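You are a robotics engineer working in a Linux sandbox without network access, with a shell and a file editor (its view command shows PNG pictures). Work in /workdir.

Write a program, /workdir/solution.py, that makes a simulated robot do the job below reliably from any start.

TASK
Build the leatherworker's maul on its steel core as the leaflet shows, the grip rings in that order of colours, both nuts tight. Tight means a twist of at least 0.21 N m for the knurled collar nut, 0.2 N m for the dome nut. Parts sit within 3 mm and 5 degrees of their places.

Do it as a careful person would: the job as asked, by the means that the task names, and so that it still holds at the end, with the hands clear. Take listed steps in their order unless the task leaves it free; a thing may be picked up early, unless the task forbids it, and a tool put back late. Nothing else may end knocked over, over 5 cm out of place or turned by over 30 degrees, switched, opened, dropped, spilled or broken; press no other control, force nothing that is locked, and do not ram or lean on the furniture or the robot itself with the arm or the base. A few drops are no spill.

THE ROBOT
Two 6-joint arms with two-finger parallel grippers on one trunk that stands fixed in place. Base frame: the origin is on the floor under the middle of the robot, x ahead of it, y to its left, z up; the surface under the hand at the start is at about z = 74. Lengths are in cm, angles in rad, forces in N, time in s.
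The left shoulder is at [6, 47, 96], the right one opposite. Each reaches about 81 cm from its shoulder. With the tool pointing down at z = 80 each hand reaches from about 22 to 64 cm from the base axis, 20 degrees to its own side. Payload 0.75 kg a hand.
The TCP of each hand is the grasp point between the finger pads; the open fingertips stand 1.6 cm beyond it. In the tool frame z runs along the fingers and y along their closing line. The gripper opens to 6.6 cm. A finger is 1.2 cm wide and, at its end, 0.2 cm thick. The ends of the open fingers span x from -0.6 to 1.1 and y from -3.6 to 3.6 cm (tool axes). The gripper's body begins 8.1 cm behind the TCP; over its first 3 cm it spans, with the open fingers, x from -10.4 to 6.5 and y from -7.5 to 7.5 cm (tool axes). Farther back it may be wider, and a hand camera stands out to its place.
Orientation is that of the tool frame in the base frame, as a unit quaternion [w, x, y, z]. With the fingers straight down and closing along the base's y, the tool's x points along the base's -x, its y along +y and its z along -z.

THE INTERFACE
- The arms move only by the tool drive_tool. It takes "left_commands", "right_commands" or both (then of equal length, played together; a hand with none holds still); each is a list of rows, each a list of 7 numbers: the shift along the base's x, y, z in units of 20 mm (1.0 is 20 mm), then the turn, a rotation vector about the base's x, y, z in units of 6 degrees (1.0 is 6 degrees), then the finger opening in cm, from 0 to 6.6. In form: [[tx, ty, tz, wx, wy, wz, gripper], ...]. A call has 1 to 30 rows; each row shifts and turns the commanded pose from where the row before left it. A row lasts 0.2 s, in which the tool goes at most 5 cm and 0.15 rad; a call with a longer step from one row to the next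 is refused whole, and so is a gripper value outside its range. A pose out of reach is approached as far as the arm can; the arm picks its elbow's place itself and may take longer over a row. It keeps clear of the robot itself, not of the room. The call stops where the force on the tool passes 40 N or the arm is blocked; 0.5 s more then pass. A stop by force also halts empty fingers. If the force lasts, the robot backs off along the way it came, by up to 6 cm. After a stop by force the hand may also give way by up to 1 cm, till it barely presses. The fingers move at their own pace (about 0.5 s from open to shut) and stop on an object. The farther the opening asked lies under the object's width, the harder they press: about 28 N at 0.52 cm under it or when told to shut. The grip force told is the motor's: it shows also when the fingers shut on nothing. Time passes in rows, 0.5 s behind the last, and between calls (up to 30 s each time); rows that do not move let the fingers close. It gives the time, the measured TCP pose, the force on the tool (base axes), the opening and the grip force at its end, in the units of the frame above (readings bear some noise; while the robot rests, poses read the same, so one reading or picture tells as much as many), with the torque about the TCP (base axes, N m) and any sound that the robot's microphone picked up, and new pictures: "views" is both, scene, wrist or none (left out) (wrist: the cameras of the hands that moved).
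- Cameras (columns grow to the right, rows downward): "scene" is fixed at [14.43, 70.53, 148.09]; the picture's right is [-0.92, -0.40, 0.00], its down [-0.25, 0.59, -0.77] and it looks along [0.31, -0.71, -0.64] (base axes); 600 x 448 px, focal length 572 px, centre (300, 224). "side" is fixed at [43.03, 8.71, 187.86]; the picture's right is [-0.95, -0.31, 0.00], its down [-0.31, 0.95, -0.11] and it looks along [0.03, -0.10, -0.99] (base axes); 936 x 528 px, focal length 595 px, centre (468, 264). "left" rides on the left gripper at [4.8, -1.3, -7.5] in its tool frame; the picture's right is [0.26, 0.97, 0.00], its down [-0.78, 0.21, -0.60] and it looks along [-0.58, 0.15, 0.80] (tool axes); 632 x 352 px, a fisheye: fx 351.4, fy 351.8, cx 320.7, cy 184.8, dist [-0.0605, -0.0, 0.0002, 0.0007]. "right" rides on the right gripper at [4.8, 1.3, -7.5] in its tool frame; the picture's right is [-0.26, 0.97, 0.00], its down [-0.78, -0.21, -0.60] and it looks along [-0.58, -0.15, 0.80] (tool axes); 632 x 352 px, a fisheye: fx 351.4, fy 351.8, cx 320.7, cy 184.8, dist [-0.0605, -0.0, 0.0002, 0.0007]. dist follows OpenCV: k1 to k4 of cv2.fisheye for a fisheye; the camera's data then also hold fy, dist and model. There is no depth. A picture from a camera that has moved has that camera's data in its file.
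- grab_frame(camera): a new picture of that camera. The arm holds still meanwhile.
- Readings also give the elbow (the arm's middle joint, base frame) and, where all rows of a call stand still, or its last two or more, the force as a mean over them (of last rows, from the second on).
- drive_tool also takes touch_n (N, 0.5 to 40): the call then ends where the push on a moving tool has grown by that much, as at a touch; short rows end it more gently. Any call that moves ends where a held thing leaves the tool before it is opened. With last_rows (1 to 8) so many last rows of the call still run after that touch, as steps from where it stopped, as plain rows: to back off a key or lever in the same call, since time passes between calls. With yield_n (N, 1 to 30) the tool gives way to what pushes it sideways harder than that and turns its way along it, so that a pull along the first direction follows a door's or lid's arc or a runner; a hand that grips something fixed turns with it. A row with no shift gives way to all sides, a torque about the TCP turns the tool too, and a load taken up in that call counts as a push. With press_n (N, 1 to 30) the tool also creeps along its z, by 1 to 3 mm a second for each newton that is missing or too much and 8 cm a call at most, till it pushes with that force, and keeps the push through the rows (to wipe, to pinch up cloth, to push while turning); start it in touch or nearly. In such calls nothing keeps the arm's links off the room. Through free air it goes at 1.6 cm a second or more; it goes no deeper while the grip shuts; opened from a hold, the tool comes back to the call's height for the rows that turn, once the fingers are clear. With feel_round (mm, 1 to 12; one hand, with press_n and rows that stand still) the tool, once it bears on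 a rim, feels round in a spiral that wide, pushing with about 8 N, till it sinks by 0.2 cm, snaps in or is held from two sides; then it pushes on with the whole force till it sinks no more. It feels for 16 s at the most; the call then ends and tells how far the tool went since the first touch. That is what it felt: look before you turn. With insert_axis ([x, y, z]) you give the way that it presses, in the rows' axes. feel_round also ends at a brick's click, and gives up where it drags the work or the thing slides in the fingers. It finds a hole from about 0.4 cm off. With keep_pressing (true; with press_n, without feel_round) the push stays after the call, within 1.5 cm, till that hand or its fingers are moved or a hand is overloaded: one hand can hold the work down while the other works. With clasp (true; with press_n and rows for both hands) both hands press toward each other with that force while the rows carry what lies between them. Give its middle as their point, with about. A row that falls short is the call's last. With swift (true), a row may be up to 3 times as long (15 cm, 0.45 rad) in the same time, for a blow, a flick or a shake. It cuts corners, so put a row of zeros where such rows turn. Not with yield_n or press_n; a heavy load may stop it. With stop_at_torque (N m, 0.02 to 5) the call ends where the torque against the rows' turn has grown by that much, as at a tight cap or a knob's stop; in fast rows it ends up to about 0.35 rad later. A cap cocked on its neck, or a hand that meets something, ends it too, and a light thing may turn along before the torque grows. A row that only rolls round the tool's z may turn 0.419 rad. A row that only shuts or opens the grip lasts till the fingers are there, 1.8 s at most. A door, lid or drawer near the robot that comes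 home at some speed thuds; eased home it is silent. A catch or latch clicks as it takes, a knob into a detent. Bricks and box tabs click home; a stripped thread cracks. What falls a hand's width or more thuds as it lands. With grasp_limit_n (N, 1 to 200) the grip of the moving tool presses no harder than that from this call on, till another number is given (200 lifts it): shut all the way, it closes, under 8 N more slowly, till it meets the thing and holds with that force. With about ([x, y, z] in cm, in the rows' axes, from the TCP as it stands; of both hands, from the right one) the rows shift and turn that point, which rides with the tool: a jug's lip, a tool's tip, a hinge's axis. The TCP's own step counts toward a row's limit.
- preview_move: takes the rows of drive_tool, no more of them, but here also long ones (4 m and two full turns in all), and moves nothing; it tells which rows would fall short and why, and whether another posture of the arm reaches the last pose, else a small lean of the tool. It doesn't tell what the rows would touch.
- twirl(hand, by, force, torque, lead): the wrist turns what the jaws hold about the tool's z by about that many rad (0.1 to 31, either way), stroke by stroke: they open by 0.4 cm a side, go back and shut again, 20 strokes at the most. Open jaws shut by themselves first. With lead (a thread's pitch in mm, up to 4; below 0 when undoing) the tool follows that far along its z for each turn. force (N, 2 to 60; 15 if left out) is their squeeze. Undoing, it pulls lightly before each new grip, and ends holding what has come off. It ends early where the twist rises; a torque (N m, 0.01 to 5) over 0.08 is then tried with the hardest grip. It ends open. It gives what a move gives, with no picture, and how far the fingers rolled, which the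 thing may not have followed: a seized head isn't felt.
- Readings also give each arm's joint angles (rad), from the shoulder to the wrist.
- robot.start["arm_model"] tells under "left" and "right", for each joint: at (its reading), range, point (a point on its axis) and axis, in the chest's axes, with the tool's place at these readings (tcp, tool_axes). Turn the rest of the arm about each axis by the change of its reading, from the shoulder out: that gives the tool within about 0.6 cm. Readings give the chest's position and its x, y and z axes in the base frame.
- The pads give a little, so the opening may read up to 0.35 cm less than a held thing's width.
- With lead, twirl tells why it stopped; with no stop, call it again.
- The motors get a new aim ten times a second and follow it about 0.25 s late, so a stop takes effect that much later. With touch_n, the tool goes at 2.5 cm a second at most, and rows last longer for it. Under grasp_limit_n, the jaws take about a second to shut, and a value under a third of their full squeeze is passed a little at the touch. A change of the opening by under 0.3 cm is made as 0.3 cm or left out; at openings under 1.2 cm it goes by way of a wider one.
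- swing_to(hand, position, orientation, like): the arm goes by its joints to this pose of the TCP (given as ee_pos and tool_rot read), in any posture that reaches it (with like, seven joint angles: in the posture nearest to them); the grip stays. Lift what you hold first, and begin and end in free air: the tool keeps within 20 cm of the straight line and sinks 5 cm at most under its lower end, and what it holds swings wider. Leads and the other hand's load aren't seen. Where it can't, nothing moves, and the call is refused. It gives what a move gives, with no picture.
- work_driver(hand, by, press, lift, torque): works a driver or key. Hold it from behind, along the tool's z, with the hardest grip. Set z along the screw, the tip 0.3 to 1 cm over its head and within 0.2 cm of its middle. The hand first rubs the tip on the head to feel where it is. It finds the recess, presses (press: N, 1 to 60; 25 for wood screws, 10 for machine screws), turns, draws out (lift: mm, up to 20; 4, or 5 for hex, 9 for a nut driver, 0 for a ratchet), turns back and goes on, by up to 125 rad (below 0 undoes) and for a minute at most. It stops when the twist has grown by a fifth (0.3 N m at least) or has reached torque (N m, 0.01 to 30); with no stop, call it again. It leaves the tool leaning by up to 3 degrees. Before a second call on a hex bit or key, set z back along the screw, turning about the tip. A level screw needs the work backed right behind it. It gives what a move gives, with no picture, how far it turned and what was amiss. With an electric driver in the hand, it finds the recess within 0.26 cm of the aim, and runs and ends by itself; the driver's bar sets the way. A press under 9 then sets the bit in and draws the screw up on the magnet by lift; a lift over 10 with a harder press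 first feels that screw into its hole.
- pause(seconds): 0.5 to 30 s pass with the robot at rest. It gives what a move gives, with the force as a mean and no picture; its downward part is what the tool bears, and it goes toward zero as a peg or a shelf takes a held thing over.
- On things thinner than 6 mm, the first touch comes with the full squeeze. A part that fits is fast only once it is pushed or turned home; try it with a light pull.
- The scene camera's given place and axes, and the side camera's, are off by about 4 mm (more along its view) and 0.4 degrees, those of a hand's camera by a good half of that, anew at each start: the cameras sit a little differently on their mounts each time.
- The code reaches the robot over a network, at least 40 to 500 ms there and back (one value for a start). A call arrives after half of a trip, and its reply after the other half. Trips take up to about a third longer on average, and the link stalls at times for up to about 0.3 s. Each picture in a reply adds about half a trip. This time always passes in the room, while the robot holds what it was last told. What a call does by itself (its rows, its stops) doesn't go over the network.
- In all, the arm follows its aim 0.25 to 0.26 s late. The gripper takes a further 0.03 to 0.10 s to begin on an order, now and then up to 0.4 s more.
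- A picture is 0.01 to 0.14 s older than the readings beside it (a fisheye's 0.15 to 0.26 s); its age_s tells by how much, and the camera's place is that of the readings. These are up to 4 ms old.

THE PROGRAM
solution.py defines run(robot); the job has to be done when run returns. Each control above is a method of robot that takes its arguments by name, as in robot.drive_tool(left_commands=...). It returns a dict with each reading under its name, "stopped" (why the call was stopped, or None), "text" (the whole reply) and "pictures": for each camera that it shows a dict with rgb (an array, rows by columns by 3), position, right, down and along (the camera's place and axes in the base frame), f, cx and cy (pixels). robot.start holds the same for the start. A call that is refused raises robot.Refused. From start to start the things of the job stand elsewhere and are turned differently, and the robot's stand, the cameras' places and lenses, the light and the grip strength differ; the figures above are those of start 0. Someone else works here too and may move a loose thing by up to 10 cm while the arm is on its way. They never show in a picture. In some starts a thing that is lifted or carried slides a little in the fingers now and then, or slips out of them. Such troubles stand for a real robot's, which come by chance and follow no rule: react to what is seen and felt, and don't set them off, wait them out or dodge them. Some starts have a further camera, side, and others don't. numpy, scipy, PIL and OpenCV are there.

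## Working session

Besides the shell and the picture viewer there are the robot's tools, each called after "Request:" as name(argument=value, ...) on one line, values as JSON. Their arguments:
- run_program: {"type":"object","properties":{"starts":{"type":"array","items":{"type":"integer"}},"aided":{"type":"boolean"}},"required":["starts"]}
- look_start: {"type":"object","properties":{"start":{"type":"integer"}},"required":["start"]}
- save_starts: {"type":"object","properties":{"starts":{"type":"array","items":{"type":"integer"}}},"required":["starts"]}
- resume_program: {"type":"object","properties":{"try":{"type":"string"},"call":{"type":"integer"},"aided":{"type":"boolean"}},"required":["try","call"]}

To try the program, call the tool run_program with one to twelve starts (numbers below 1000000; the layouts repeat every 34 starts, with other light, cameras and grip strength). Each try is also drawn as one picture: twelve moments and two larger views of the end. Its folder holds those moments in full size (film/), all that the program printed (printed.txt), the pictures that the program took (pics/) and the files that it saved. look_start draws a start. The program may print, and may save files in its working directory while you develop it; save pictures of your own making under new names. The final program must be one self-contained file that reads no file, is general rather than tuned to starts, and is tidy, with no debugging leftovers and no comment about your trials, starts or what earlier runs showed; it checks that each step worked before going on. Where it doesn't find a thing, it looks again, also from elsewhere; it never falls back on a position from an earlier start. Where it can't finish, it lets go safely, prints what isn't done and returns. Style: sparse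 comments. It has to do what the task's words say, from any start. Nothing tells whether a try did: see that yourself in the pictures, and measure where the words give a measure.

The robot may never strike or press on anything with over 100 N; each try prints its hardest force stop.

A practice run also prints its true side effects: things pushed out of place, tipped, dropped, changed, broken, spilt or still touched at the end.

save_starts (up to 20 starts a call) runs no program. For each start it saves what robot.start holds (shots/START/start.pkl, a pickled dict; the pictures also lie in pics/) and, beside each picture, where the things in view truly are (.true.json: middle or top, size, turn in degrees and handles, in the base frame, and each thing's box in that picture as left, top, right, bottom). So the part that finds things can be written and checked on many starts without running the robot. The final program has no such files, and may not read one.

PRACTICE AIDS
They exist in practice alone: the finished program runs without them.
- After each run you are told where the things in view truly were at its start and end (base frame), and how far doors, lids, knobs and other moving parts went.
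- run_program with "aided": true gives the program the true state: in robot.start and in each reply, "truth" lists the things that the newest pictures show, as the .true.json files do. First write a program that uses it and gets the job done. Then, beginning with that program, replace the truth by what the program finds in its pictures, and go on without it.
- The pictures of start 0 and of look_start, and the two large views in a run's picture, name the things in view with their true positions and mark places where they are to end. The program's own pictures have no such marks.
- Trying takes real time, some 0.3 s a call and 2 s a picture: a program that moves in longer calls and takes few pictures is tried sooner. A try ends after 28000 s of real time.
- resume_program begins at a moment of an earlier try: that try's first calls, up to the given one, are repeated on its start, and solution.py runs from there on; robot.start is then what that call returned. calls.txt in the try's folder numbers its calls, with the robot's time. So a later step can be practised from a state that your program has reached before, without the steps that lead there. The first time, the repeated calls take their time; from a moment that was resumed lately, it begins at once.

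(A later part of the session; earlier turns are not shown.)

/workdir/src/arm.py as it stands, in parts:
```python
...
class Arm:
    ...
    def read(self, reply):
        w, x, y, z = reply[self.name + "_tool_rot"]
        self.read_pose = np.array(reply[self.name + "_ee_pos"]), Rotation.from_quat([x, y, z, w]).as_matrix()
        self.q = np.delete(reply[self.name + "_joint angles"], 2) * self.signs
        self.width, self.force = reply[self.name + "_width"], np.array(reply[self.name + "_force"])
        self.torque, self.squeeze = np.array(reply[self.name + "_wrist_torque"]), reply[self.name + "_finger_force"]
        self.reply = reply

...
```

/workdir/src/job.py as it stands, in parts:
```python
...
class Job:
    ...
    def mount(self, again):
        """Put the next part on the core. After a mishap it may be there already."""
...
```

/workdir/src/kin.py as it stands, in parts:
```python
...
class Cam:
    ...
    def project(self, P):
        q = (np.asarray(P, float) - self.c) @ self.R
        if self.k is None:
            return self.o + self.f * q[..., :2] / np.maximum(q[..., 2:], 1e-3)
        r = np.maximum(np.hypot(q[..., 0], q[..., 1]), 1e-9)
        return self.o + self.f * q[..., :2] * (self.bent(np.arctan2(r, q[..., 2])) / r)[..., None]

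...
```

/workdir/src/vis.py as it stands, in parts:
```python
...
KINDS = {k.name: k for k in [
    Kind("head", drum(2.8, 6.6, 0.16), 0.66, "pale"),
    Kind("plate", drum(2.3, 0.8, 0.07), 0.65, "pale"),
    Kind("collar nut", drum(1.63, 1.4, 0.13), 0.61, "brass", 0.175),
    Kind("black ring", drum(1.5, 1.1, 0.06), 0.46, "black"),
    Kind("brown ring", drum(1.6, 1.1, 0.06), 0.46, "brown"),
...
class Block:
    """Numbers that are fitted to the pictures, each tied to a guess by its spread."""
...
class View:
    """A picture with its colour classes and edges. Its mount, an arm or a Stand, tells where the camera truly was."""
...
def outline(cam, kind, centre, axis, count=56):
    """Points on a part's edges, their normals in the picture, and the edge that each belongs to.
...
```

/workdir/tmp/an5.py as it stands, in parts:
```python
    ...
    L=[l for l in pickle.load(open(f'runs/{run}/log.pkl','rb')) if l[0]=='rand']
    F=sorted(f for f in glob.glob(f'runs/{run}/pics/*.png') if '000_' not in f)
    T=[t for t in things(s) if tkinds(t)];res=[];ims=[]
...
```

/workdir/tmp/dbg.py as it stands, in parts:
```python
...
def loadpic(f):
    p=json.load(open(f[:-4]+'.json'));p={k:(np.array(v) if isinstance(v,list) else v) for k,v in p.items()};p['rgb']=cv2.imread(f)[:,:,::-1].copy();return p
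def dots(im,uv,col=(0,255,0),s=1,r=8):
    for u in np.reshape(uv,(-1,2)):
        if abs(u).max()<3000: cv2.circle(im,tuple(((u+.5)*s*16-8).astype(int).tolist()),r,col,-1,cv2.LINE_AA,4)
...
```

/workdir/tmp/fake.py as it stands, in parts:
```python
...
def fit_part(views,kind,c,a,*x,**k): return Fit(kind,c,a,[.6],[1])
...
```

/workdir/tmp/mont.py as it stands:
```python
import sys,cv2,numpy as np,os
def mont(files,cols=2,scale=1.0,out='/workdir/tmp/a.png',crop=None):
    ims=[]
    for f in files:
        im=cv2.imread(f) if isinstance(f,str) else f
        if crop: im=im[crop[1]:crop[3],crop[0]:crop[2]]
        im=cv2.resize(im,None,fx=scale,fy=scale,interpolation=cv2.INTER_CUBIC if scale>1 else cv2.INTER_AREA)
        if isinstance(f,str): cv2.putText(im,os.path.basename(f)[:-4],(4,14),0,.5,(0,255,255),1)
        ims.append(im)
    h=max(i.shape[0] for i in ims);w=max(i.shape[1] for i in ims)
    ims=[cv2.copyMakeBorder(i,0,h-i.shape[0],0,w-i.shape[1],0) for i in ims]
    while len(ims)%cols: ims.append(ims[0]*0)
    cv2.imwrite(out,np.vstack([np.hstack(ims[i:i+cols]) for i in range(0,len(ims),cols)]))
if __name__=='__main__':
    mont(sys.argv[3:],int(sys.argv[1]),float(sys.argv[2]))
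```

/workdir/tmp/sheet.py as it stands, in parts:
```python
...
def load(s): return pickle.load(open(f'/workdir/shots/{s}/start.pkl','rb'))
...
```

```bash
cd /workdir; f=runs/017_start50/log.txt; n=$(grep -n 'MISHAP' $f | head -1 | cut -d: -f1); sed -n "$((n-14)),$((n+75))p" $f | grep -v '^   \[\|stock False\|\^\^\|  File\|^$' | cut -c1-230
```

```text
 end [ 0.06 -0.03  0.2 ] [1.7 1.3 1.8]
      T [47.29 -6.62 91.38] [('ring', [51.0, -3.6, 88.8], 0, 144.0), ('ring', [50.9, -3.6, 87.7], 0, 102.0)]
 foot red ring 13.1 [0.07 0.01 0.  ] 0.53 [1.]
fetch beige ring [53.87 33.22 75.75] [ 0. -0.  1.] left False 3.91 729.9
      T [52.43 37.   81.43] [('ring', [53.9, 32.8, 75.7], 0, 160.0), ('ring', [42.4, 32.2, 75.7], 0, 35.0)]
locate beige ring left [ 0.06 -0.06 -0.  ] 0.61 [1.]
fetch beige ring [53.93 33.16 75.75] [ 0. -0.  1.] left False 3.89 734.9
 at None [0.04 0.05 0.01] [ 0.6 -0.3  1.4] 15.0 [-0.26  0.   -1.47] [-0.19  0.73  1.48 -0.34  0.9   1.43]
 width 3.28 [-0.03  0.02 -0.05] 30.6
      T [54.13 33.06 81.07] [('ring', [54.0, 32.9, 79.7], 1, 160.0), ('ring', [42.4, 32.2, 75.7], 0, 35.0)]
 held [ 0.03 -0.03  0.05] [-0.06 -0.7   0.02] 0.63 [0.82] 3.28 9 0
MISHAP Traceback (most recent call last):
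    self.go(arm, arm.solve(p + 3.5 * UP, R, arm.solve(p, R)), still=2)
    raise Mishap(f"the {arm.name} arm was stopped: {stopped}")
<run_path>.Mishap: the left arm was stopped: stopped in row 5 (left hand): the held thing left the tool; the commanded pose is now the measured one
      T [ 23.95  39.83 100.12] [('ring', [32.6, 27.6, 74.5], 0, 111.0), ('ring', [42.4, 32.2, 75.7], 0, 35.0)]
      T [ 39.97  41.9  101.01] [('ring', [42.4, 32.2, 75.7], 0, 35.0), ('duster', [54.5, 48.6, 75.9], None, None)]
      T [ 52.04  39.93 101.22] [('ring', [54.0, 33.0, 75.7], 0, 164.0), ('duster', [54.5, 48.6, 75.9], None, None)]
      T [ 37.93  22.04 102.14] [('ring', [42.1, 17.5, 75.7], 0, 5.0), ('ring', [43.2, 26.2, 75.7], 0, 180.0)]
      T [ 32.92   7.   101.1 ] [('ring', [51.0, -3.6, 88.8], 0, 144.0), ('ring', [50.9, -3.6, 87.7], 0, 102.0)]
      T [23.91 17.95 98.03] [('ring', [32.6, 27.6, 74.5], 0, 111.0), ('ring', [42.1, 17.5, 75.7], 0, 5.0)]
      T [29.96 14.   92.03] [('ring', [42.1, 17.5, 75.7], 0, 5.0), ('ring', [32.6, 27.6, 74.5], 0, 111.0)]
      T [30.92 32.87 90.  ] [('ring', [32.6, 27.6, 74.5], 0, 111.0), ('ring', [42.4, 32.2, 75.7], 0, 35.0)]
      T [ 24.12 -40.03  99.91] [('nut', [42.3, -22.5, 76.2], 0, 25.0), ('pommel', [52.5, -23.9, 75.6], 0, -159.0)]
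      T [ 40.04 -41.94 100.92] [('nut', [42.3, -22.5, 76.2], 0, 25.0), ('pommel', [52.5, -23.9, 75.6], 0, -159.0)]
      T [ 51.98 -40.03 100.86] [('pommel', [52.5, -23.9, 75.6], 0, -159.0), ('nut', [42.3, -22.5, 76.2], 0, 25.0)]
      T [ 38.04 -22.07 101.99] [('ring', [51.0, -3.6, 88.8], 0, 144.0), ('nut', [42.3, -22.5, 76.2], 0, 25.0)]
      T [ 32.86  -7.06 100.94] [('ring', [51.0, -3.6, 88.8], 0, 144.0), ('ring', [50.9, -3.6, 87.7], 0, 102.0)]
      T [ 23.97 -17.94  97.96] [('nut', [42.3, -22.5, 76.2], 0, 25.0), ('ring', [51.0, -3.6, 88.8], 0, 144.0)]
      T [ 29.98 -14.03  91.99] [('nut', [42.3, -22.5, 76.2], 0, 25.0), ('ring', [51.0, -3.6, 88.8], 0, 144.0)]
      T [ 30.93 -33.03  89.83] [('nut', [42.3, -22.5, 76.2], 0, 25.0), ('pommel', [52.5, -23.9, 75.6], 0, -159.0)]
  stock True red ring [42.1  17.92 75.75] [ 0. -0.  1.] 0.71
  stock True brown ring [43.19 26.63 75.75] [0. 0. 1.] 0.65
  stock True dome nut [ 42.27 -22.08  76.25] [-0.  0.  1.] 0.64
  stock True pommel [ 52.45 -23.48  75.65] [0. 0. 1.] 0.64
  stock True beige ring [53.95 33.39 75.76] [ 0. -0.  1.] 0.61
  stock True black ring [32.56 28.06 74.56] [-0.  0.  1.] 0.59
  stock True beige ring [42.38 32.61 75.76] [ 0. -0.  1.] 0.57
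fetch beige ring [53.95 33.39 75.76] [ 0. -0.  1.] left False 3.94 807.2
      T [52.39 37.09 81.26] [('ring', [54.0, 33.0, 75.7], 0, 164.0), ('ring', [42.4, 32.2, 75.7], 0, 35.0)]
locate beige ring left [ 0.04 -0.06 -0.  ] 0.59 [1.]
fetch beige ring [53.99 33.33 75.76] [ 0. -0.  1.] left False 3.93 813.3
 at None [-0.01  0.05 -0.01] [ 1.1 -0.1  1.5] 0.0 [-0.35  0.   -1.27] [-0.28  0.78  1.36 -0.02  1.03  1.32]
 width 3.24 [0.   0.09 0.  ] 31.1
      T [53.98 32.96 80.78] [('ring', [53.9, 32.9, 79.5], 0, 164.0), ('ring', [42.4, 32.2, 75.7], 0, 35.0)]
 held [ 0.02 -0.01 -0.01] [-0.8  -0.43  0.  ] 0.6 [0.81] 3.24 9 0
      T [35.24  2.56 79.49] [('ring', [35.0, 2.4, 78.1], 1, -157.0), ('ring', [42.1, 17.5, 75.7], 0, 5.0)]
 held [-0.07  0.03  0.05] [1.06 0.51 0.  ] 0.5 [0.78] 3.24 45 -0.5
 put [35.    2.91 74.55] None [-0.06  0.02  0.05] [-1.4  2.2  5.1]
fetch beige ring [35.    2.91 74.55] [0. 0. 1.] right True 0.65 813.3
      T [32.87 -0.32 80.19] [('ring', [35.0, 2.4, 74.5], 0, -157.0), ('head', [51.0, -3.6, 79.5], 0, -131.0)]
locate beige ring right [-0.02  0.19  0.  ] 0.44 [1.]
fetch beige ring [34.98  3.09 74.55] [-0.  0.  1.] right True 0.63 847.5
 at None [-0.12 -0.    0.03] [-0.3  0.1  0.9] 30.0 [-0.07  0.   -1.56] [1.04 0.76 1.54 0.01 0.29 0.04]
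 width 3.24 [-0.08 -0.06 -0.04] 31.3
      T [35.07  3.06 79.74] [('ring', [35.1, 2.5, 78.2], 0, -157.0), ('ring', [42.1, 17.5, 75.7], 0, 5.0)]
 held [-0.09 -0.01  0.16] [ 0.01 -0.22 -0.01] 0.43 [0.82] 3.24 9 0
      T [ 51.06  -3.03 100.89] [('ring', [50.8, -3.6, 99.5], 0, 158.0), ('ring', [51.0, -3.6, 88.8], 0, 144.0)]
 held [-0.01  0.03 -0.01] [ 0.11  0.17 -0.06] 0.4 [0.82] 3.24 9 0
      T [51.03 -2.94 99.82] [('ring', [51.0, -3.6, 98.4], 1, -162.0), ('ring', [51.0, -3.6, 88.8], 0, 144.0)]
 held [ 0.04 -0.06 -0.01] [ 0.05 -1.24 -0.03] 0.49 [0.83] 3.24 9 0
 tip [0.66 0.89] [50.99 -3.03 96.8 ] [ 0.03 -0.05  0.  ]
 over True (0, 0) 10.0 [ 0.74  0.65  0.9   0.11  1.08 -0.18]
  sink [0.03 0.   0.51] [ 2.48 -0.18  2.2 ]
  sink [ 0.06 -0.01  0.21] [ 3.12 -0.39  2.4 ]
  sink [-0.05  0.01  0.  ] [-4.74  0.58 -0.4 ]
  sink [-0.01  0.   -0.09] [-0.7  -0.43  0.7 ]
  sink [-0.03  0.03 -0.54] [-6.16  0.28 -1.2 ]
  sink [-0.05  0.04 -0.91] [-7.15  0.27 -2.4 ]
      T [51.01 -2.86 97.84] [('ring', [50.9, -3.6, 96.4], 3, -162.0), ('ring', [51.0, -3.6, 88.8], 0, 144.0)]
```

```bash
cd /workdir; f=runs/017_start50/log.txt; n=$(grep -n 'MISHAP' $f | sed -n 2p | cut -d: -f1); sed -n "$((n-10)),$((n+75))p" $f | grep -v '^   \[\|stock False\|\^\^\|  File\|^$\|^      T' | cut -c1-230; grep 'Mishap:' $f | cut -c1-150
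```

```text
locate red ring right [-0.04  0.19 -0.  ] 0.62 [1.]
fetch red ring [42.11 18.09 75.74] [0. 0. 1.] left False 3.63 999.0
locate red ring left [ 0.05 -0.2  -0.  ] 0.71 [1.]
fetch red ring [42.16 17.9  75.74] [0. 0. 1.] right True 3.19 1007.1
locate red ring right [-0.06  0.18 -0.  ] 0.63 [1.]
MISHAP Traceback (most recent call last):
    self.fetch(kind)
    raise Mishap(f"no hand can get at the {kind.name}")
<run_path>.Mishap: no hand can get at the red ring
  stock True red ring [42.08 17.92 75.75] [ 0. -0.  1.] 0.71
  stock True dome nut [ 42.3  -22.08  76.25] [-0.  0.  1.] 0.66
  stock True pommel [ 52.47 -23.5   75.65] [0. 0. 1.] 0.65
  stock True brown ring [30.83  4.96 74.56] [-0. -0.  1.] 0.57
  stock True black ring [32.55 28.05 74.56] [-0. -0.  1.] 0.57
  stock True beige ring [42.39 32.61 75.76] [ 0. -0.  1.] 0.57
fetch red ring [42.08 17.92 75.75] [ 0. -0.  1.] left False 3.63 1085.8
locate red ring left [ 0.09  0.   -0.  ] 0.72 [1.]
fetch red ring [42.17 17.92 75.75] [ 0. -0.  1.] right True 3.2 1091.6
locate red ring right [-0.09  0.18 -0.  ] 0.65 [1.]
fetch red ring [42.09 18.1  75.75] [0. 0. 1.] left False 3.63 1107.0
locate red ring left [ 0.08 -0.2  -0.  ] 0.72 [1.]
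fetch red ring [42.17 17.9  75.75] [0. 0. 1.] right True 3.18 1115.2
locate red ring right [-0.09  0.18 -0.  ] 0.63 [1.]
fetch red ring [42.08 18.07 75.75] [0. 0. 1.] left False 3.63 1130.2
locate red ring left [ 0.08 -0.19 -0.  ] 0.71 [1.]
MISHAP Traceback (most recent call last):
    self.fetch(kind)
    raise Mishap(f"no hand can get at the {kind.name}")
<run_path>.Mishap: no hand can get at the red ring
<run_path>.Mishap: the left arm was stopped: stopped in row 5 (left hand): the held thing left the tool; the commanded pose is now the measured one
<run_path>.Mishap: no hand can get at the red ring
<run_path>.Mishap: no hand can get at the red ring
<run_path>.Mishap: no hand can get at the red ring
<run_path>.Mishap: no hand can get at the red ring
<run_path>.Mishap: no hand can get at the red ring
<run_path>.Mishap: no hand can get at the red ring
<run_path>.Mishap: no hand can get at the red ring
```

```bash
cd /workdir; f=runs/017_start60/log.txt; grep 'Mishap:' $f | cut -c1-150; n=$(grep -n 'MISHAP' $f | sed -n 1p | cut -d: -f1); sed -n "$((n-16)),$((n+75))p" $f | grep -v 'stock False\|\^\^\|  File\|^$' | awk '/^      T/{c++; if(c>6) next} {print}' | cut -c1-260
```

```text
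<run_path>.Mishap: the beige ring isn't where it was
<run_path>.Mishap: the beige ring isn't where it was
<run_path>.Mishap: the beige ring isn't where it was
<run_path>.Mishap: the red ring isn't where it was
<run_path>.Mishap: the red ring isn't where it was
<run_path>.Mishap: the red ring isn't where it was
<run_path>.Mishap: the red ring isn't where it was
<run_path>.Mishap: the beige ring isn't where it was
<run_path>.Mishap: the beige ring isn't where it was
<run_path>.Mishap: the beige ring isn't where it was
<run_path>.Mishap: the beige ring isn't where it was
<run_path>.Mishap: the beige ring isn't where it was
<run_path>.Mishap: the beige ring isn't where it was
<run_path>.Mishap: the beige ring isn't where it was
 put [37.    1.59 74.55] None [-0.11 -0.01  0.12] [-2.8  2.   7.4]
fetch beige ring [37.    1.59 74.55] [0. 0. 1.] right True 0.61 861.8
      T [34.71 -1.68 79.84] [('ring', [36.8, 1.5, 74.5], 0, 6.0), ('head', [55.9, -8.6, 79.5], 0, -167.0)]
locate beige ring right [-0.05 -0.19 -0.  ] 0.36 [1.]
   [82]
      T [37.7  -0.76 80.98] [('ring', [36.8, 1.5, 74.5], 0, 6.0), ('head', [55.9, -8.6, 79.5], 0, -167.0)]
  free [0.02 0.01 1.  ] 0.31
identify beige ring right [36.98  1.49 74.55] [0. 0. 1.] [0.22 0.28] [([0.0, 0.0, 1.0], 0.25)]
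   [83]
   [84]
      T [34.68  1.75 80.95] [('ring', [36.8, 1.5, 74.5], 0, 6.0), ('ring', [43.3, 20.0, 75.4], 36, -68.0)]
  free [-0.    0.02  1.  ] 0.33
identify beige ring right [37.    1.55 74.55] [ 0. -0.  1.] [0.36 0.29 0.17] [([0.0, -0.0, 1.0], 0.27)]
   [85]
   [86]
   [87]
MISHAP Traceback (most recent call last):
    self.locate(eye, part, eye.solve(*grip.on(part.centre, frame)) if arm else eye.q)
    raise Mishap(f"the {kind.name} isn't where it was")
<run_path>.Mishap: the beige ring isn't where it was
      T [ 23.82  40.02 100.  ] [('ring', [43.3, 20.0, 75.4], 36, -68.0), ('ring', [53.2, 29.1, 75.7], 0, -75.0)]
      T [ 39.96  41.71 101.21] [('ring', [53.2, 29.1, 75.7], 0, -75.0), ('duster', [59.5, 43.6, 75.9], None, None)]
      T [ 52.    39.88 101.1 ] [('duster', [59.5, 43.6, 75.9], None, None), ('ring', [53.2, 29.1, 75.7], 0, -75.0)]
  stock True red ring [56.81 22.47 75.75] [ 0. -0.  1.] 0.73
  stock True brown ring [53.27 29.18 75.76] [ 0. -0.  1.] 0.64
  stock True dome nut [64.55 -3.47 76.25] [0. 0. 1.] 0.59
  stock True pommel [ 57.86 -24.35  75.66] [0. 0. 1.] 0.56
  stock True black ring [58.05 11.74 75.75] [ 0. -0.  1.] 0.56
  stock True beige ring [36.96  1.51 74.55] [-0.  0.  1.] 0.52
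  stock True beige ring [43.3  20.09 75.54] [-0.65 -0.01  0.76] 0.48
fetch beige ring [36.96  1.51 74.55] [-0.  0.  1.] right True 0.61 981.9
locate beige ring right [-0.02 -0.09 -0.  ] 0.4 [1.]
   [88]
  free [0.02 0.01 1.  ] 0.34
identify beige ring right [36.98  1.5  74.55] [0. 0. 1.] [0.23 0.33] [([0.0, 0.0, 1.0], 0.28)]
   [89]
   [90]
  free [0.   0.02 1.  ] 0.37
identify beige ring right [36.99  1.55 74.54] [-0. -0.  1.] [0.28 0.37 0.23] [([-0.0, -0.0, 1.0], 0.29)]
   [91]
   [92]
   [93]
MISHAP Traceback (most recent call last):
    self.locate(eye, part, eye.solve(*grip.on(part.centre, frame)) if arm else eye.q)
    raise Mishap(f"the {kind.name} isn't where it was")
<run_path>.Mishap: the beige ring isn't where it was
```

```bash
cd /workdir; python3 - <<'E'
import sys; sys.path.insert(0,'tmp')
from mont import mont
import glob
fs=[glob.glob('runs/017_start60/d%03d_*'%n)[0] for n in (82,84,87,81)]
mont(fs,2,1.6,crop=(380,60,940,400))
E
```

```text
(no output)
```

View /workdir/tmp/a.png

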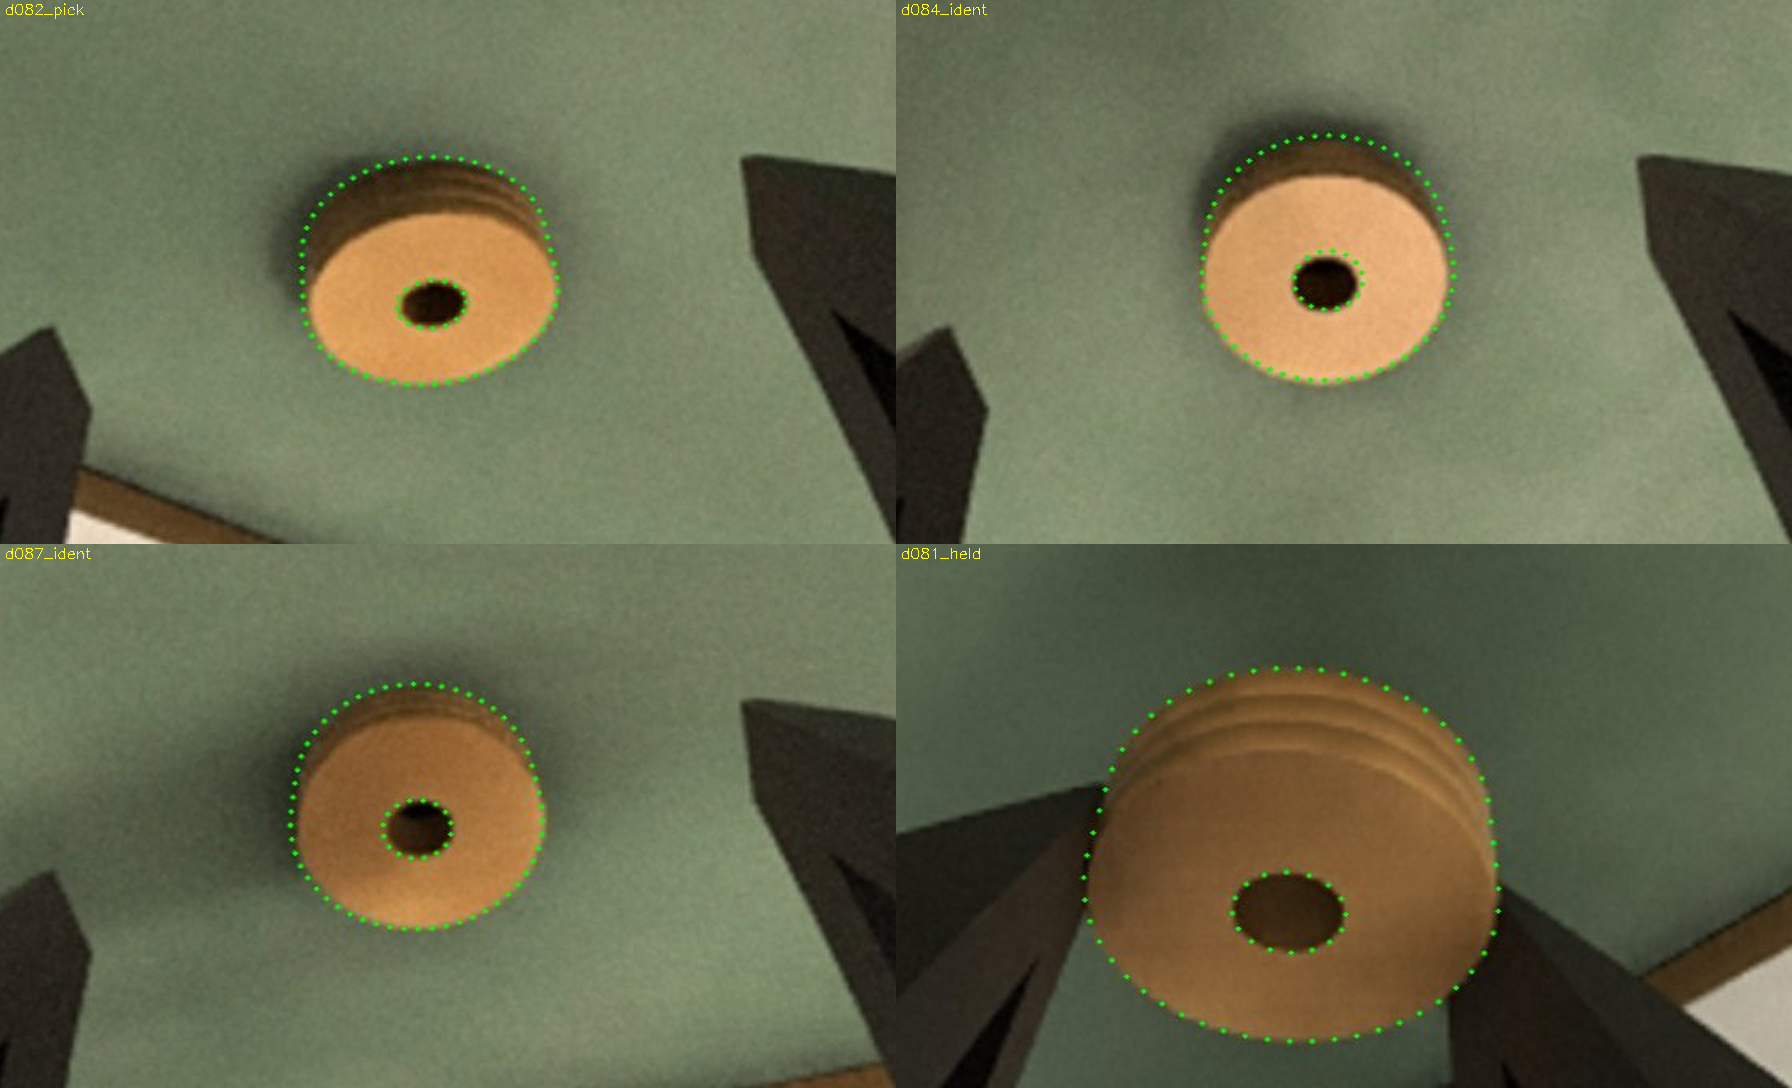

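```bash
cd /workdir; cat tmp/ds.py; cat tmp/dbg.py; cat tmp/base.py; cat tmp/t2.py
```

```text
exec(open('/workdir/tmp/dbg.py').read())
import re
def log(*a): pass
MOUNT={'left':(np.array([4.8,-1.3,-7.5]),np.array([[.26,.97,0],[-.78,.21,-.6],[-.58,.15,.8]]).T),'right':(np.array([4.8,1.3,-7.5]),np.array([[-.26,.97,0],[-.78,-.21,-.6],[-.58,-.15,.8]]).T)}
def build(run):
    W,arms=survey(run+'/survey.pkl');W.calibrate(arms.values());W.find_core()
    L=open(run+'/log.txt').read().split('\n')
    pads=[l for l in L if l.startswith('core')][0];pads=[np.array(eval(x)) for x in re.findall(r'array\((\[.*?\])\)',pads)]
    st=pickle.load(open(run+'/survey.pkl','rb'))['start'];M={}
    for n,s in zip(('left','right'),pads):
        a=arms[n];a.pad_shift=s;a.read(st);c=Cam(st['pictures'][n]);p,R=a.read_pose;M[n]=((c.c-p)@R,R.T@c.R)
    pics=sorted(glob.glob(run+'/pics/*_left.png')+glob.glob(run+'/pics/*_right.png'))
    small=np.array([cv2.resize(cv2.imread(f),(32,18),interpolation=cv2.INTER_AREA) for f in pics],float)
    out=[];kind=tilt=T=None
    for i,l in enumerate(L):
        if l.startswith('fetch'): kind=re.match(r'fetch ([a-z ]+) \[',l)[1]
        if l.startswith(' at'): tilt=float(re.search(r'\] (-?[\d.]+) \[',l)[1])
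        if l.startswith('      T '): T=l
        m=re.match(r'   \[(\d+)\]',l)
        if m and kind:
            f=glob.glob(run+'/d%03d_*.jpg'%int(m[1]))[0];tag=f[:-4].split('_')[-1]
            if tag in('tip',): continue
            k=abs(small-cv2.resize(cv2.imread(f),(32,18),interpolation=cv2.INTER_AREA)).mean((1,2,3)).argmin()
            n=pics[k][:-4].split('_')[-1];pic=loadpic(pics[k]);c=Cam(pic);R=c.R@M[n][1].T;p=c.c-R@M[n][0]
            a=arms[n];q=ik(a.shoulder,p,R)
            if q is None: continue
            tr=eval(T[T.index('[('):]) if T and '[(' in T else []
            out.append(dict(run=run,n=int(m[1]),tag=tag,kind=kind,tilt=tilt,pic=pics[k],arm=n,q=q,pose=(p,R),line=L[i+1] if tag in('held','seat') else L[i-1],truth=tr))
    return dict(items=out,calib={n:(a.calib.x,a.pad_shift,a.white) for n,a in arms.items()},core=W.core.x,board=W.board.x,start={k:v for k,v in st.items() if k!='pictures'})
def items(tag=None,kind=None):
    for d in pickle.load(open('/workdir/tmp/ds.pkl','rb')):
        arms={n:Arm(Fake(d['start']),n) for n in('left','right')}
        for n,a in arms.items(): a.calib.x,a.pad_shift,a.white=d['calib'][n]
        for it in d['items']:
            if tag in(None,it['tag']) and kind in(None,it['kind']):
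                a=arms[it['arm']];a.q=it['q'];a.read_pose=it['pose']
                yield it,a,View(loadpic(it['pic']),a),d
def crop(view,fits,c,size=110,s=2,text=''):
    im=cv2.resize(view.rgb[:,:,::-1],None,fx=s,fy=s,interpolation=cv2.INTER_CUBIC)
    for f in fits: dots(im,view.cam.project(outline(view.cam,f.kind,f.centre,f.axis)[0]),(0,255,0),s,14)
    u=(view.cam.project(c)*s).astype(int)+size*s;im=cv2.copyMakeBorder(im,*[size*s]*4,0)
    u=np.clip(u,size*s,np.array(im.shape[1::-1])-size*s)
    im=im[u[1]-int(size*s*.75):u[1]+int(size*s*.75),u[0]-size*s:u[0]+size*s].copy();cv2.putText(im,text,(3,13),0,.45,(0,255,255),1);return im
if __name__=='__main__':
    D=[build(r) for r in sorted(glob.glob('runs/009_start*')) if os.path.exists(r+'/survey.pkl')]
    pickle.dump(D,open('/workdir/tmp/ds.pkl','wb'));print([len(d['items']) for d in D])
import sys,pickle,json,glob,os,time
sys.path.insert(0,'/workdir/tmp')
for f in ('kin','vis','arm','world','find','plan','job'):
    if os.path.exists(f'/workdir/src/{f}.py'): exec(compile(open(f'/workdir/src/{f}.py').read(),f'/workdir/src/{f}.py','exec'))
from mont import mont
from tab import things
rad=np.radians
np.set_printoptions(precision=2,suppress=True,linewidth=190)
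def loadpic(f):
    p=json.load(open(f[:-4]+'.json'));p={k:(np.array(v) if isinstance(v,list) else v) for k,v in p.items()};p['rgb']=cv2.imread(f)[:,:,::-1].copy();return p
def dots(im,uv,col=(0,255,0),s=1,r=8):
    for u in np.reshape(uv,(-1,2)):
        if abs(u).max()<3000: cv2.circle(im,tuple(((u+.5)*s*16-8).astype(int).tolist()),r,col,-1,cv2.LINE_AA,4)
def draw(im,cam,kind,c,a,col=(0,255,0),s=1):
    P,n,b=outline(cam,kind,np.array(c,float),a); dots(im,cam.project(P),col,s,max(8,int(5*s)))
def tkinds(t):
    n=t['name']
    if 'ring' in n: return {3.0:['black ring'],3.2:['brown ring'],3.4:['red ring','beige ring']}.get(t['size'][0],[])
    return {'maul head':['head'],'head plate':['plate'],'brass pommel':['pommel'],'knurled collar nut':['collar nut'],'dome nut':['dome nut']}.get(n,[])
class Fake:
    def __init__(s,start): s.start=start
def survey(path,use=('scene','side','left','right')):
    d=pickle.load(open(path,'rb'));rb=Fake(d['start']);arms={n:Arm(rb,n) for n in('left','right')};W=World()
    for n,q,pic in d['shots']:
        if n not in use: continue
        if q is not None: arms[n].q=q
        W.views.append(View(pic,arms.get(n) or Stand()))
    return W,arms
import pickle
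LOG=[]
SH={'left':np.array([6,47,96.]),'right':np.array([6,-47,96.])}
SG={'left':np.array([-1,1,1,-1,1,-1]),'right':np.ones(6)}
rad=np.radians
def pose(d,h):
    q=d[h+'_tool_rot']; return np.array(d[h+'_ee_pos']),Rotation.from_quat([*q[1:],q[0]]).as_matrix()
def J(d,h): return np.delete(d[h+'_joint angles'],2)*SG[h]
class H:
    def __init__(s,robot):
        s.r=robot; s.last=robot.start; s.C={h:pose(s.last,h) for h in SH}; s.Q={h:J(s.last,h) for h in SH}
    def play(s,h,poses,g,tag='',still=1,**k):
        p,R=s.C[h];rows=[]
        for p1,R1 in poses:
            rows.append([*((p1-p)/2),*(np.degrees(rotvec(R1@R.T))/6),g]);p,R=p1,R1
        rows+=[[0]*6+[g]]*still
        s.last=s.r.drive_tool(**{h+'_commands':[list(map(float,r)) for r in rows]},**k)
        s.C[h]=p,R; s.Q[h]=ik(SH[h],p,R,s.Q[h])
        r=dict(s.last); r['pictures']={c:{a:b for a,b in v.items() if a!='rgb'} for c,v in r.get('pictures',{}).items()}
        LOG.append((tag,h,s.C[h],s.Q[h],r))
        if s.last['stopped']: print('STOP',tag,s.last['stopped'])
    def goq(s,h,q,g=6.6,tag='',speed=1,**k):
        q0=s.Q[h];n=int(min(28,max(1,np.ceil(np.abs(q-q0).max()/.07/speed))))
        s.play(h,[fk(SH[h],q0+(q-q0)*(i+1)/n) for i in range(n)],g,tag,**k)
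    def go(s,h,p,R,g=6.6,tag='',speed=1,**k):
        p0,R0=s.C[h]; d=np.array(p)-p0; w=rotvec(R@R0.T)
        n=int(max(1,np.ceil(np.linalg.norm(d)/2.5/speed),np.ceil(np.linalg.norm(w)/.12/speed)))
        s.play(h,[(p0+d*(i+1)/n,rot(w*(i+1)/n)@R0) for i in range(n)],g,tag,**k)
exec(open('/workdir/tmp/dbg.py').read())
def truth(path):
    s=int(path.split('start')[1].split('/')[0])%34
    return things(s)
def check(path,use,verbose=True):
    t=time.time();W,arms=survey(path,use)
    W.calibrate(arms.values());W.find_core();t1=time.time()
    F=W.detect(W.views,KINDS.values());T=truth(path)
    tb=[x for x in T if 'board' in x['name']];sh=W.board.x[:3]*[1,1,0]-np.array(tb[0]['centre'])*[1,1,0] if tb else (W.core.x[:3]-[51,-3.5,75.2] if '16' in path else W.core.x[:3]-[56,-8.5,75.2])
    print(path,'%.1f %.1f'%(t1-t,time.time()-t1),'core',W.core.x[:3]-sh,np.degrees(W.core.x[3:]),len([x for x in T if tkinds(x)]))
    good=[];bad=[]
    for f in F:
        m=[x for x in T if tkinds(x) and np.linalg.norm(f.centre-sh-x['centre'])<1.5]
        tilt=np.degrees(np.arccos(f.axis[2]))
        if m and f.kind.name in tkinds(m[0]):
            e=np.linalg.norm(f.centre-sh-m[0]['centre']);good.append((f.score,e))
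            if e>.3 or abs(tilt-m[0]['tilt'])>5 or f.score<.3: print('   meh',f.kind.name,f.centre,'%.2f e %.2f tilt %.0f/%.0f'%(f.score,e,tilt,m[0]['tilt']),len(f.seen))
        elif f.score>.3 or m: print('   BAD',f.kind.name,f.centre,'%.2f tilt %.0f'%(f.score,tilt),m[0]['name'] if m else '',len(f.seen))
    for x in T:
        if tkinds(x) and not any(np.linalg.norm(f.centre-sh-x['centre'])<1.5 for f in F): print('   MISS',x['name'],x['centre'],x['tilt'])
    print('   found',len(good),'min score %.2f'%min(g[0] for g in good),'med err %.2f'%np.median([g[1] for g in good]))
    return W,arms,F
if __name__=='__main__':
  ims=[]
  for p in sorted(glob.glob(sys.argv[1]+'/survey.pkl')):
    W,_,F=check(p,sys.argv[2].split(','))
```

```bash
cd /workdir; ls runs/017_start60/pics | sed -n '7,20p' | tr '\n' ' '; cat > tmp/ds2.py <<'E'
exec(open('/workdir/tmp/dbg.py').read())
def log(*a): pass
class Fixed:
    def __init__(s,R,c,white): s.R,s.c,s.white,s.q,s.calib=R,c,white,None,Block(np.zeros(6),np.ones(6))
    def camera(s,told,q,calib): return s.R,s.c
def shown(run):
    f=open(run+'/shown.pkl','rb');out=[]
    pics={int(os.path.basename(p).split('_')[0]):p for p in glob.glob(run+'/pics/*.png')}
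    while True:
        try: d=pickle.load(f)
        except EOFError: break
        d['run']=run;d['pic']=pics.get(d['grab']);out.append(d)
    return out
def view_of(d): return View(loadpic(d['pic']),Fixed(d['R'],d['c'],d['white']))
def crop(view,fits,c,size=110,s=2,text='',im=None):
    im=cv2.resize(view.rgb[:,:,::-1] if im is None else im,None,fx=s,fy=s,interpolation=cv2.INTER_CUBIC)
    for f in fits: dots(im,view.cam.project(outline(view.cam,f.kind,f.centre,f.axis)[0]),(0,255,0),s,14)
    u=(view.cam.project(c)*s).astype(int)+size*s;im=cv2.copyMakeBorder(im,*[size*s]*4,0)
    u=np.clip(u,size*s,np.array(im.shape[1::-1])-size*s)
    im=im[u[1]-int(size*s*.75):u[1]+int(size*s*.75),u[0]-size*s:u[0]+size*s].copy();cv2.putText(im,text,(3,13),0,.45,(0,255,255),1);return im
E
cat > tmp/w1.py <<'E'
exec(open('/workdir/tmp/ds2.py').read())
D=shown('runs/017_start60');ims=[]
for d in D:
    if d['n'] in (82,84,87) or (d['tag']=='pick' and d['n']<82 and d['fits'][0][0]=='beige ring'):
        v=view_of(d);k,c,a,s=d['fits'][0];k=KINDS[k];f=fit_part([v],k,c,a,np.diag([.3,.3,100]),.002);g=fit_part([v],k,c,a,np.diag([.3,.3,.3]),.002)
        print(d['n'],d['pic'],d['white'],s,f.score,g.score,g.centre-c)
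        uv=v.cam.project(c+[0.9,0,.55]).astype(int);px=v.rgb[uv[1],uv[0]]/v.mount.white;l=np.log(px);print('   face',l.mean(),l[0]-l[1],l[1]-l[2])
        uv=v.cam.project(c+[3,0,-.55]).astype(int);px=v.rgb[uv[1],uv[0]]/v.mount.white;l=np.log(px);print('   bg',l.mean(),l[0]-l[1],l[1]-l[2])
        ims+=[crop(v,[f],c,70,2,str(d['n'])),crop(v,[],c,70,2,im=np.dstack([v.classes[x] for x in('brown','mat','beige')]))]
mont(ims,6)
E
python3 tmp/w1.py
```

```text
000_side.json 000_side.png 006_scene.json 006_scene.png 007_side.json 007_side.png 009_left.json 009_left.png 012_left.json 012_left.png 014_left.json 014_left.png 017_left.json 017_left.png Traceback (most recent call last):
  File "/workdir/tmp/w1.py", line 5, in <module>
    v=view_of(d);k,c,a,s=d['fits'][0];k=KINDS[k];f=fit_part([v],k,c,a,np.diag([.3,.3,100]),.002);g=fit_part([v],k,c,a,np.diag([.3,.3,.3]),.002)
  File "<string>", line 14, in view_of
  File "<string>", line 10, in loadpic
TypeError: 'NoneType' object is not subscriptable
```

View /workdir/tmp/a.png

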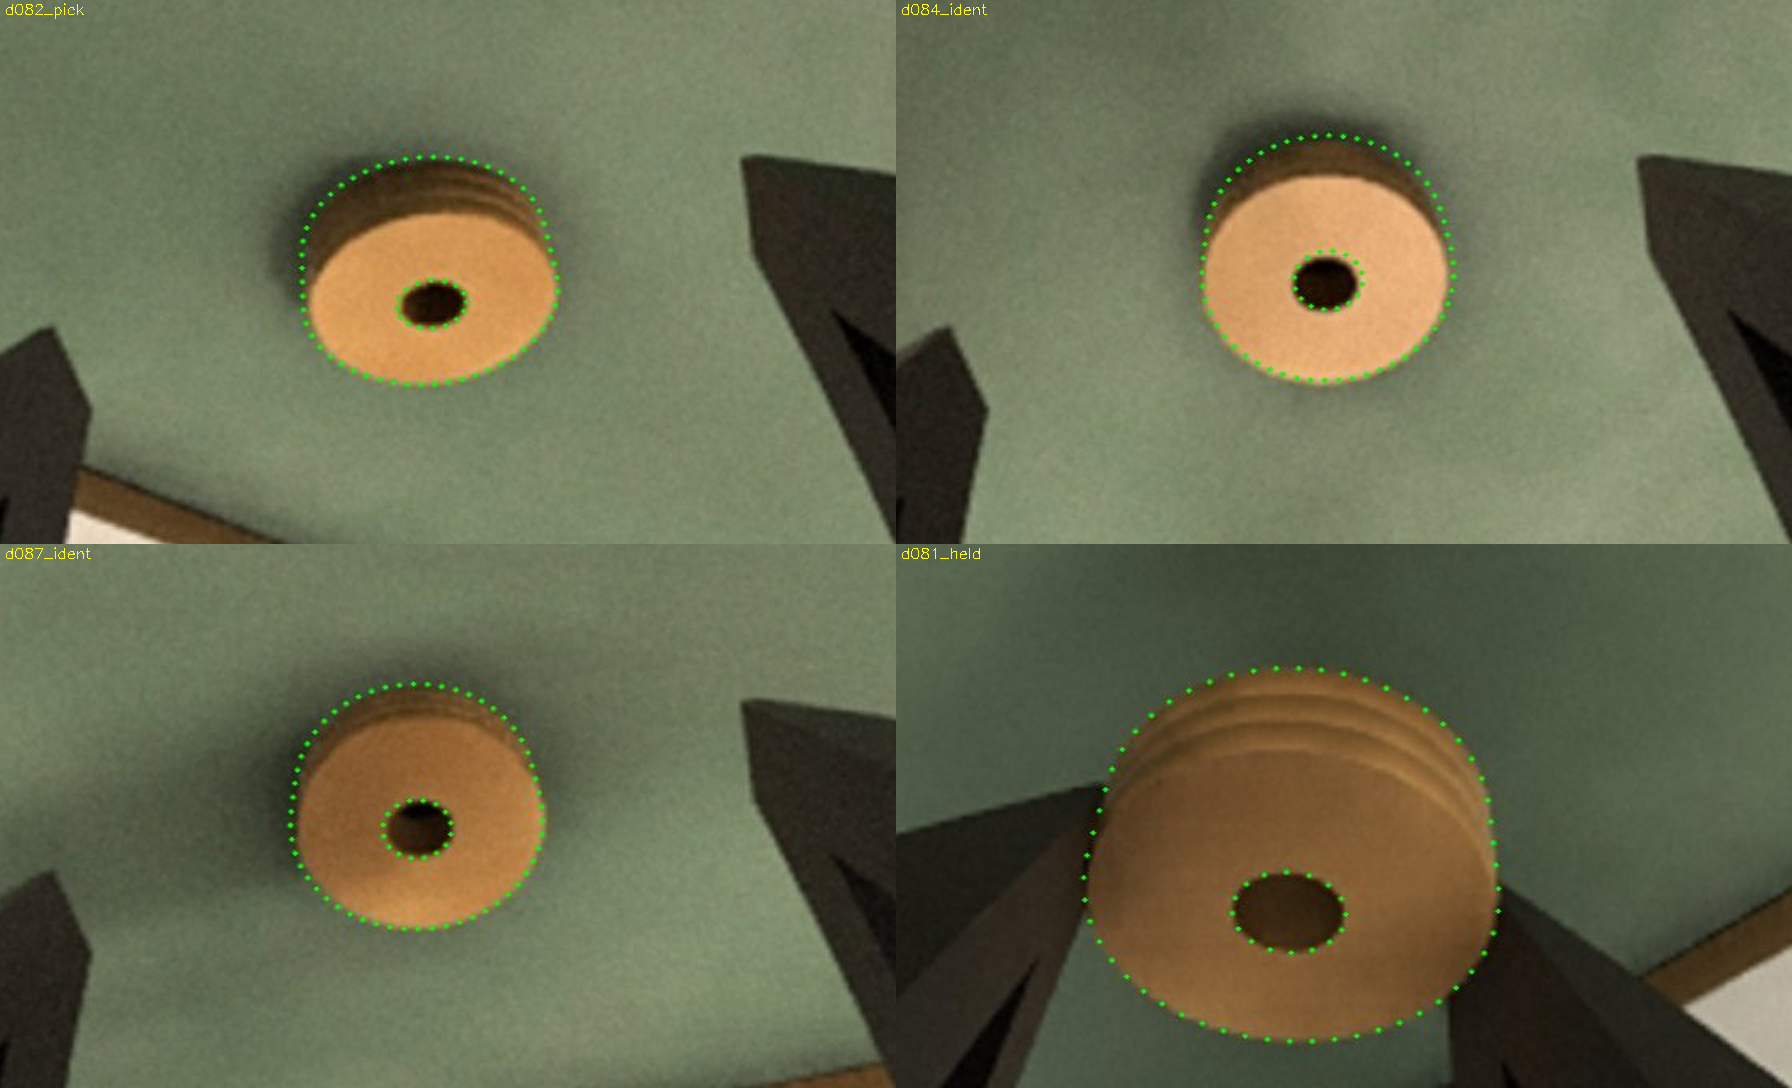

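```bash
cd /workdir; python3 - <<'E'
s=open('tmp/ds2.py').read()
s=s.replace("pics={int(os.path.basename(p).split('_')[0]):p for p in glob.glob(run+'/pics/*.png')}","pics=dict(enumerate(sorted([p for p in glob.glob(run+'/pics/*.png') if '/000_' not in p],key=lambda p:int(os.path.basename(p).split('_')[0])),1))")
open('tmp/ds2.py','w').write(s)
E
python3 tmp/w1.py
```

```text
65 runs/017_start60/pics/459_right.png [187. 173. 153.] 0.5148461609494337 0.5153362818564317 0.5576508092534185 [-0.14 -0.01  0.12]
   face -0.18711063598695077 0.2735808644810811 0.44667955148742455
   bg -0.1485828933121134 0.1938133410844654 0.34842465357239205
79 runs/017_start60/pics/527_left.png [179. 171. 154.] 0.6269322398463335 0.6284270896925809 0.6637955877218517 [ 0.02 -0.05 -0.09]
   face -0.3375396236017358 0.26852685049840824 0.45875840316238187
   bg -0.11158271562263972 -0.013973551023514177 0.026059277094163863
82 runs/017_start60/pics/544_right.png [233. 216. 192.] 0.361530029731546 0.3618671040140858 0.4612212048500962 [ 0.17  0.24 -0.24]
   face -0.35688749534970654 0.26698180375327335 0.4185216734105918
   bg -0.6347855740164473 -0.19064032187995694 0.16731839020190553
84 runs/017_start60/pics/546_right.png [241. 224. 200.] 0.25065982209785376 0.28522396807028233 0.37085136368555677 [-0.01  0.3  -0.33]
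   face -0.37182974517009165 0.2239209311660048 0.31118461777185547
   bg -0.7211644870164214 -0.1601622586252449 0.13086827520503874
87 runs/017_start60/pics/548_right.png [239. 222. 197.] 0.27308907076714983 0.3893021124542569 0.4618481352994733 [ 0.15  0.02 -0.21]
   face -0.6537402483239823 0.2820819969095606 0.49611529307977986
   bg -0.7493650879666053 -0.17252101074492066 0.1540639119313254
```

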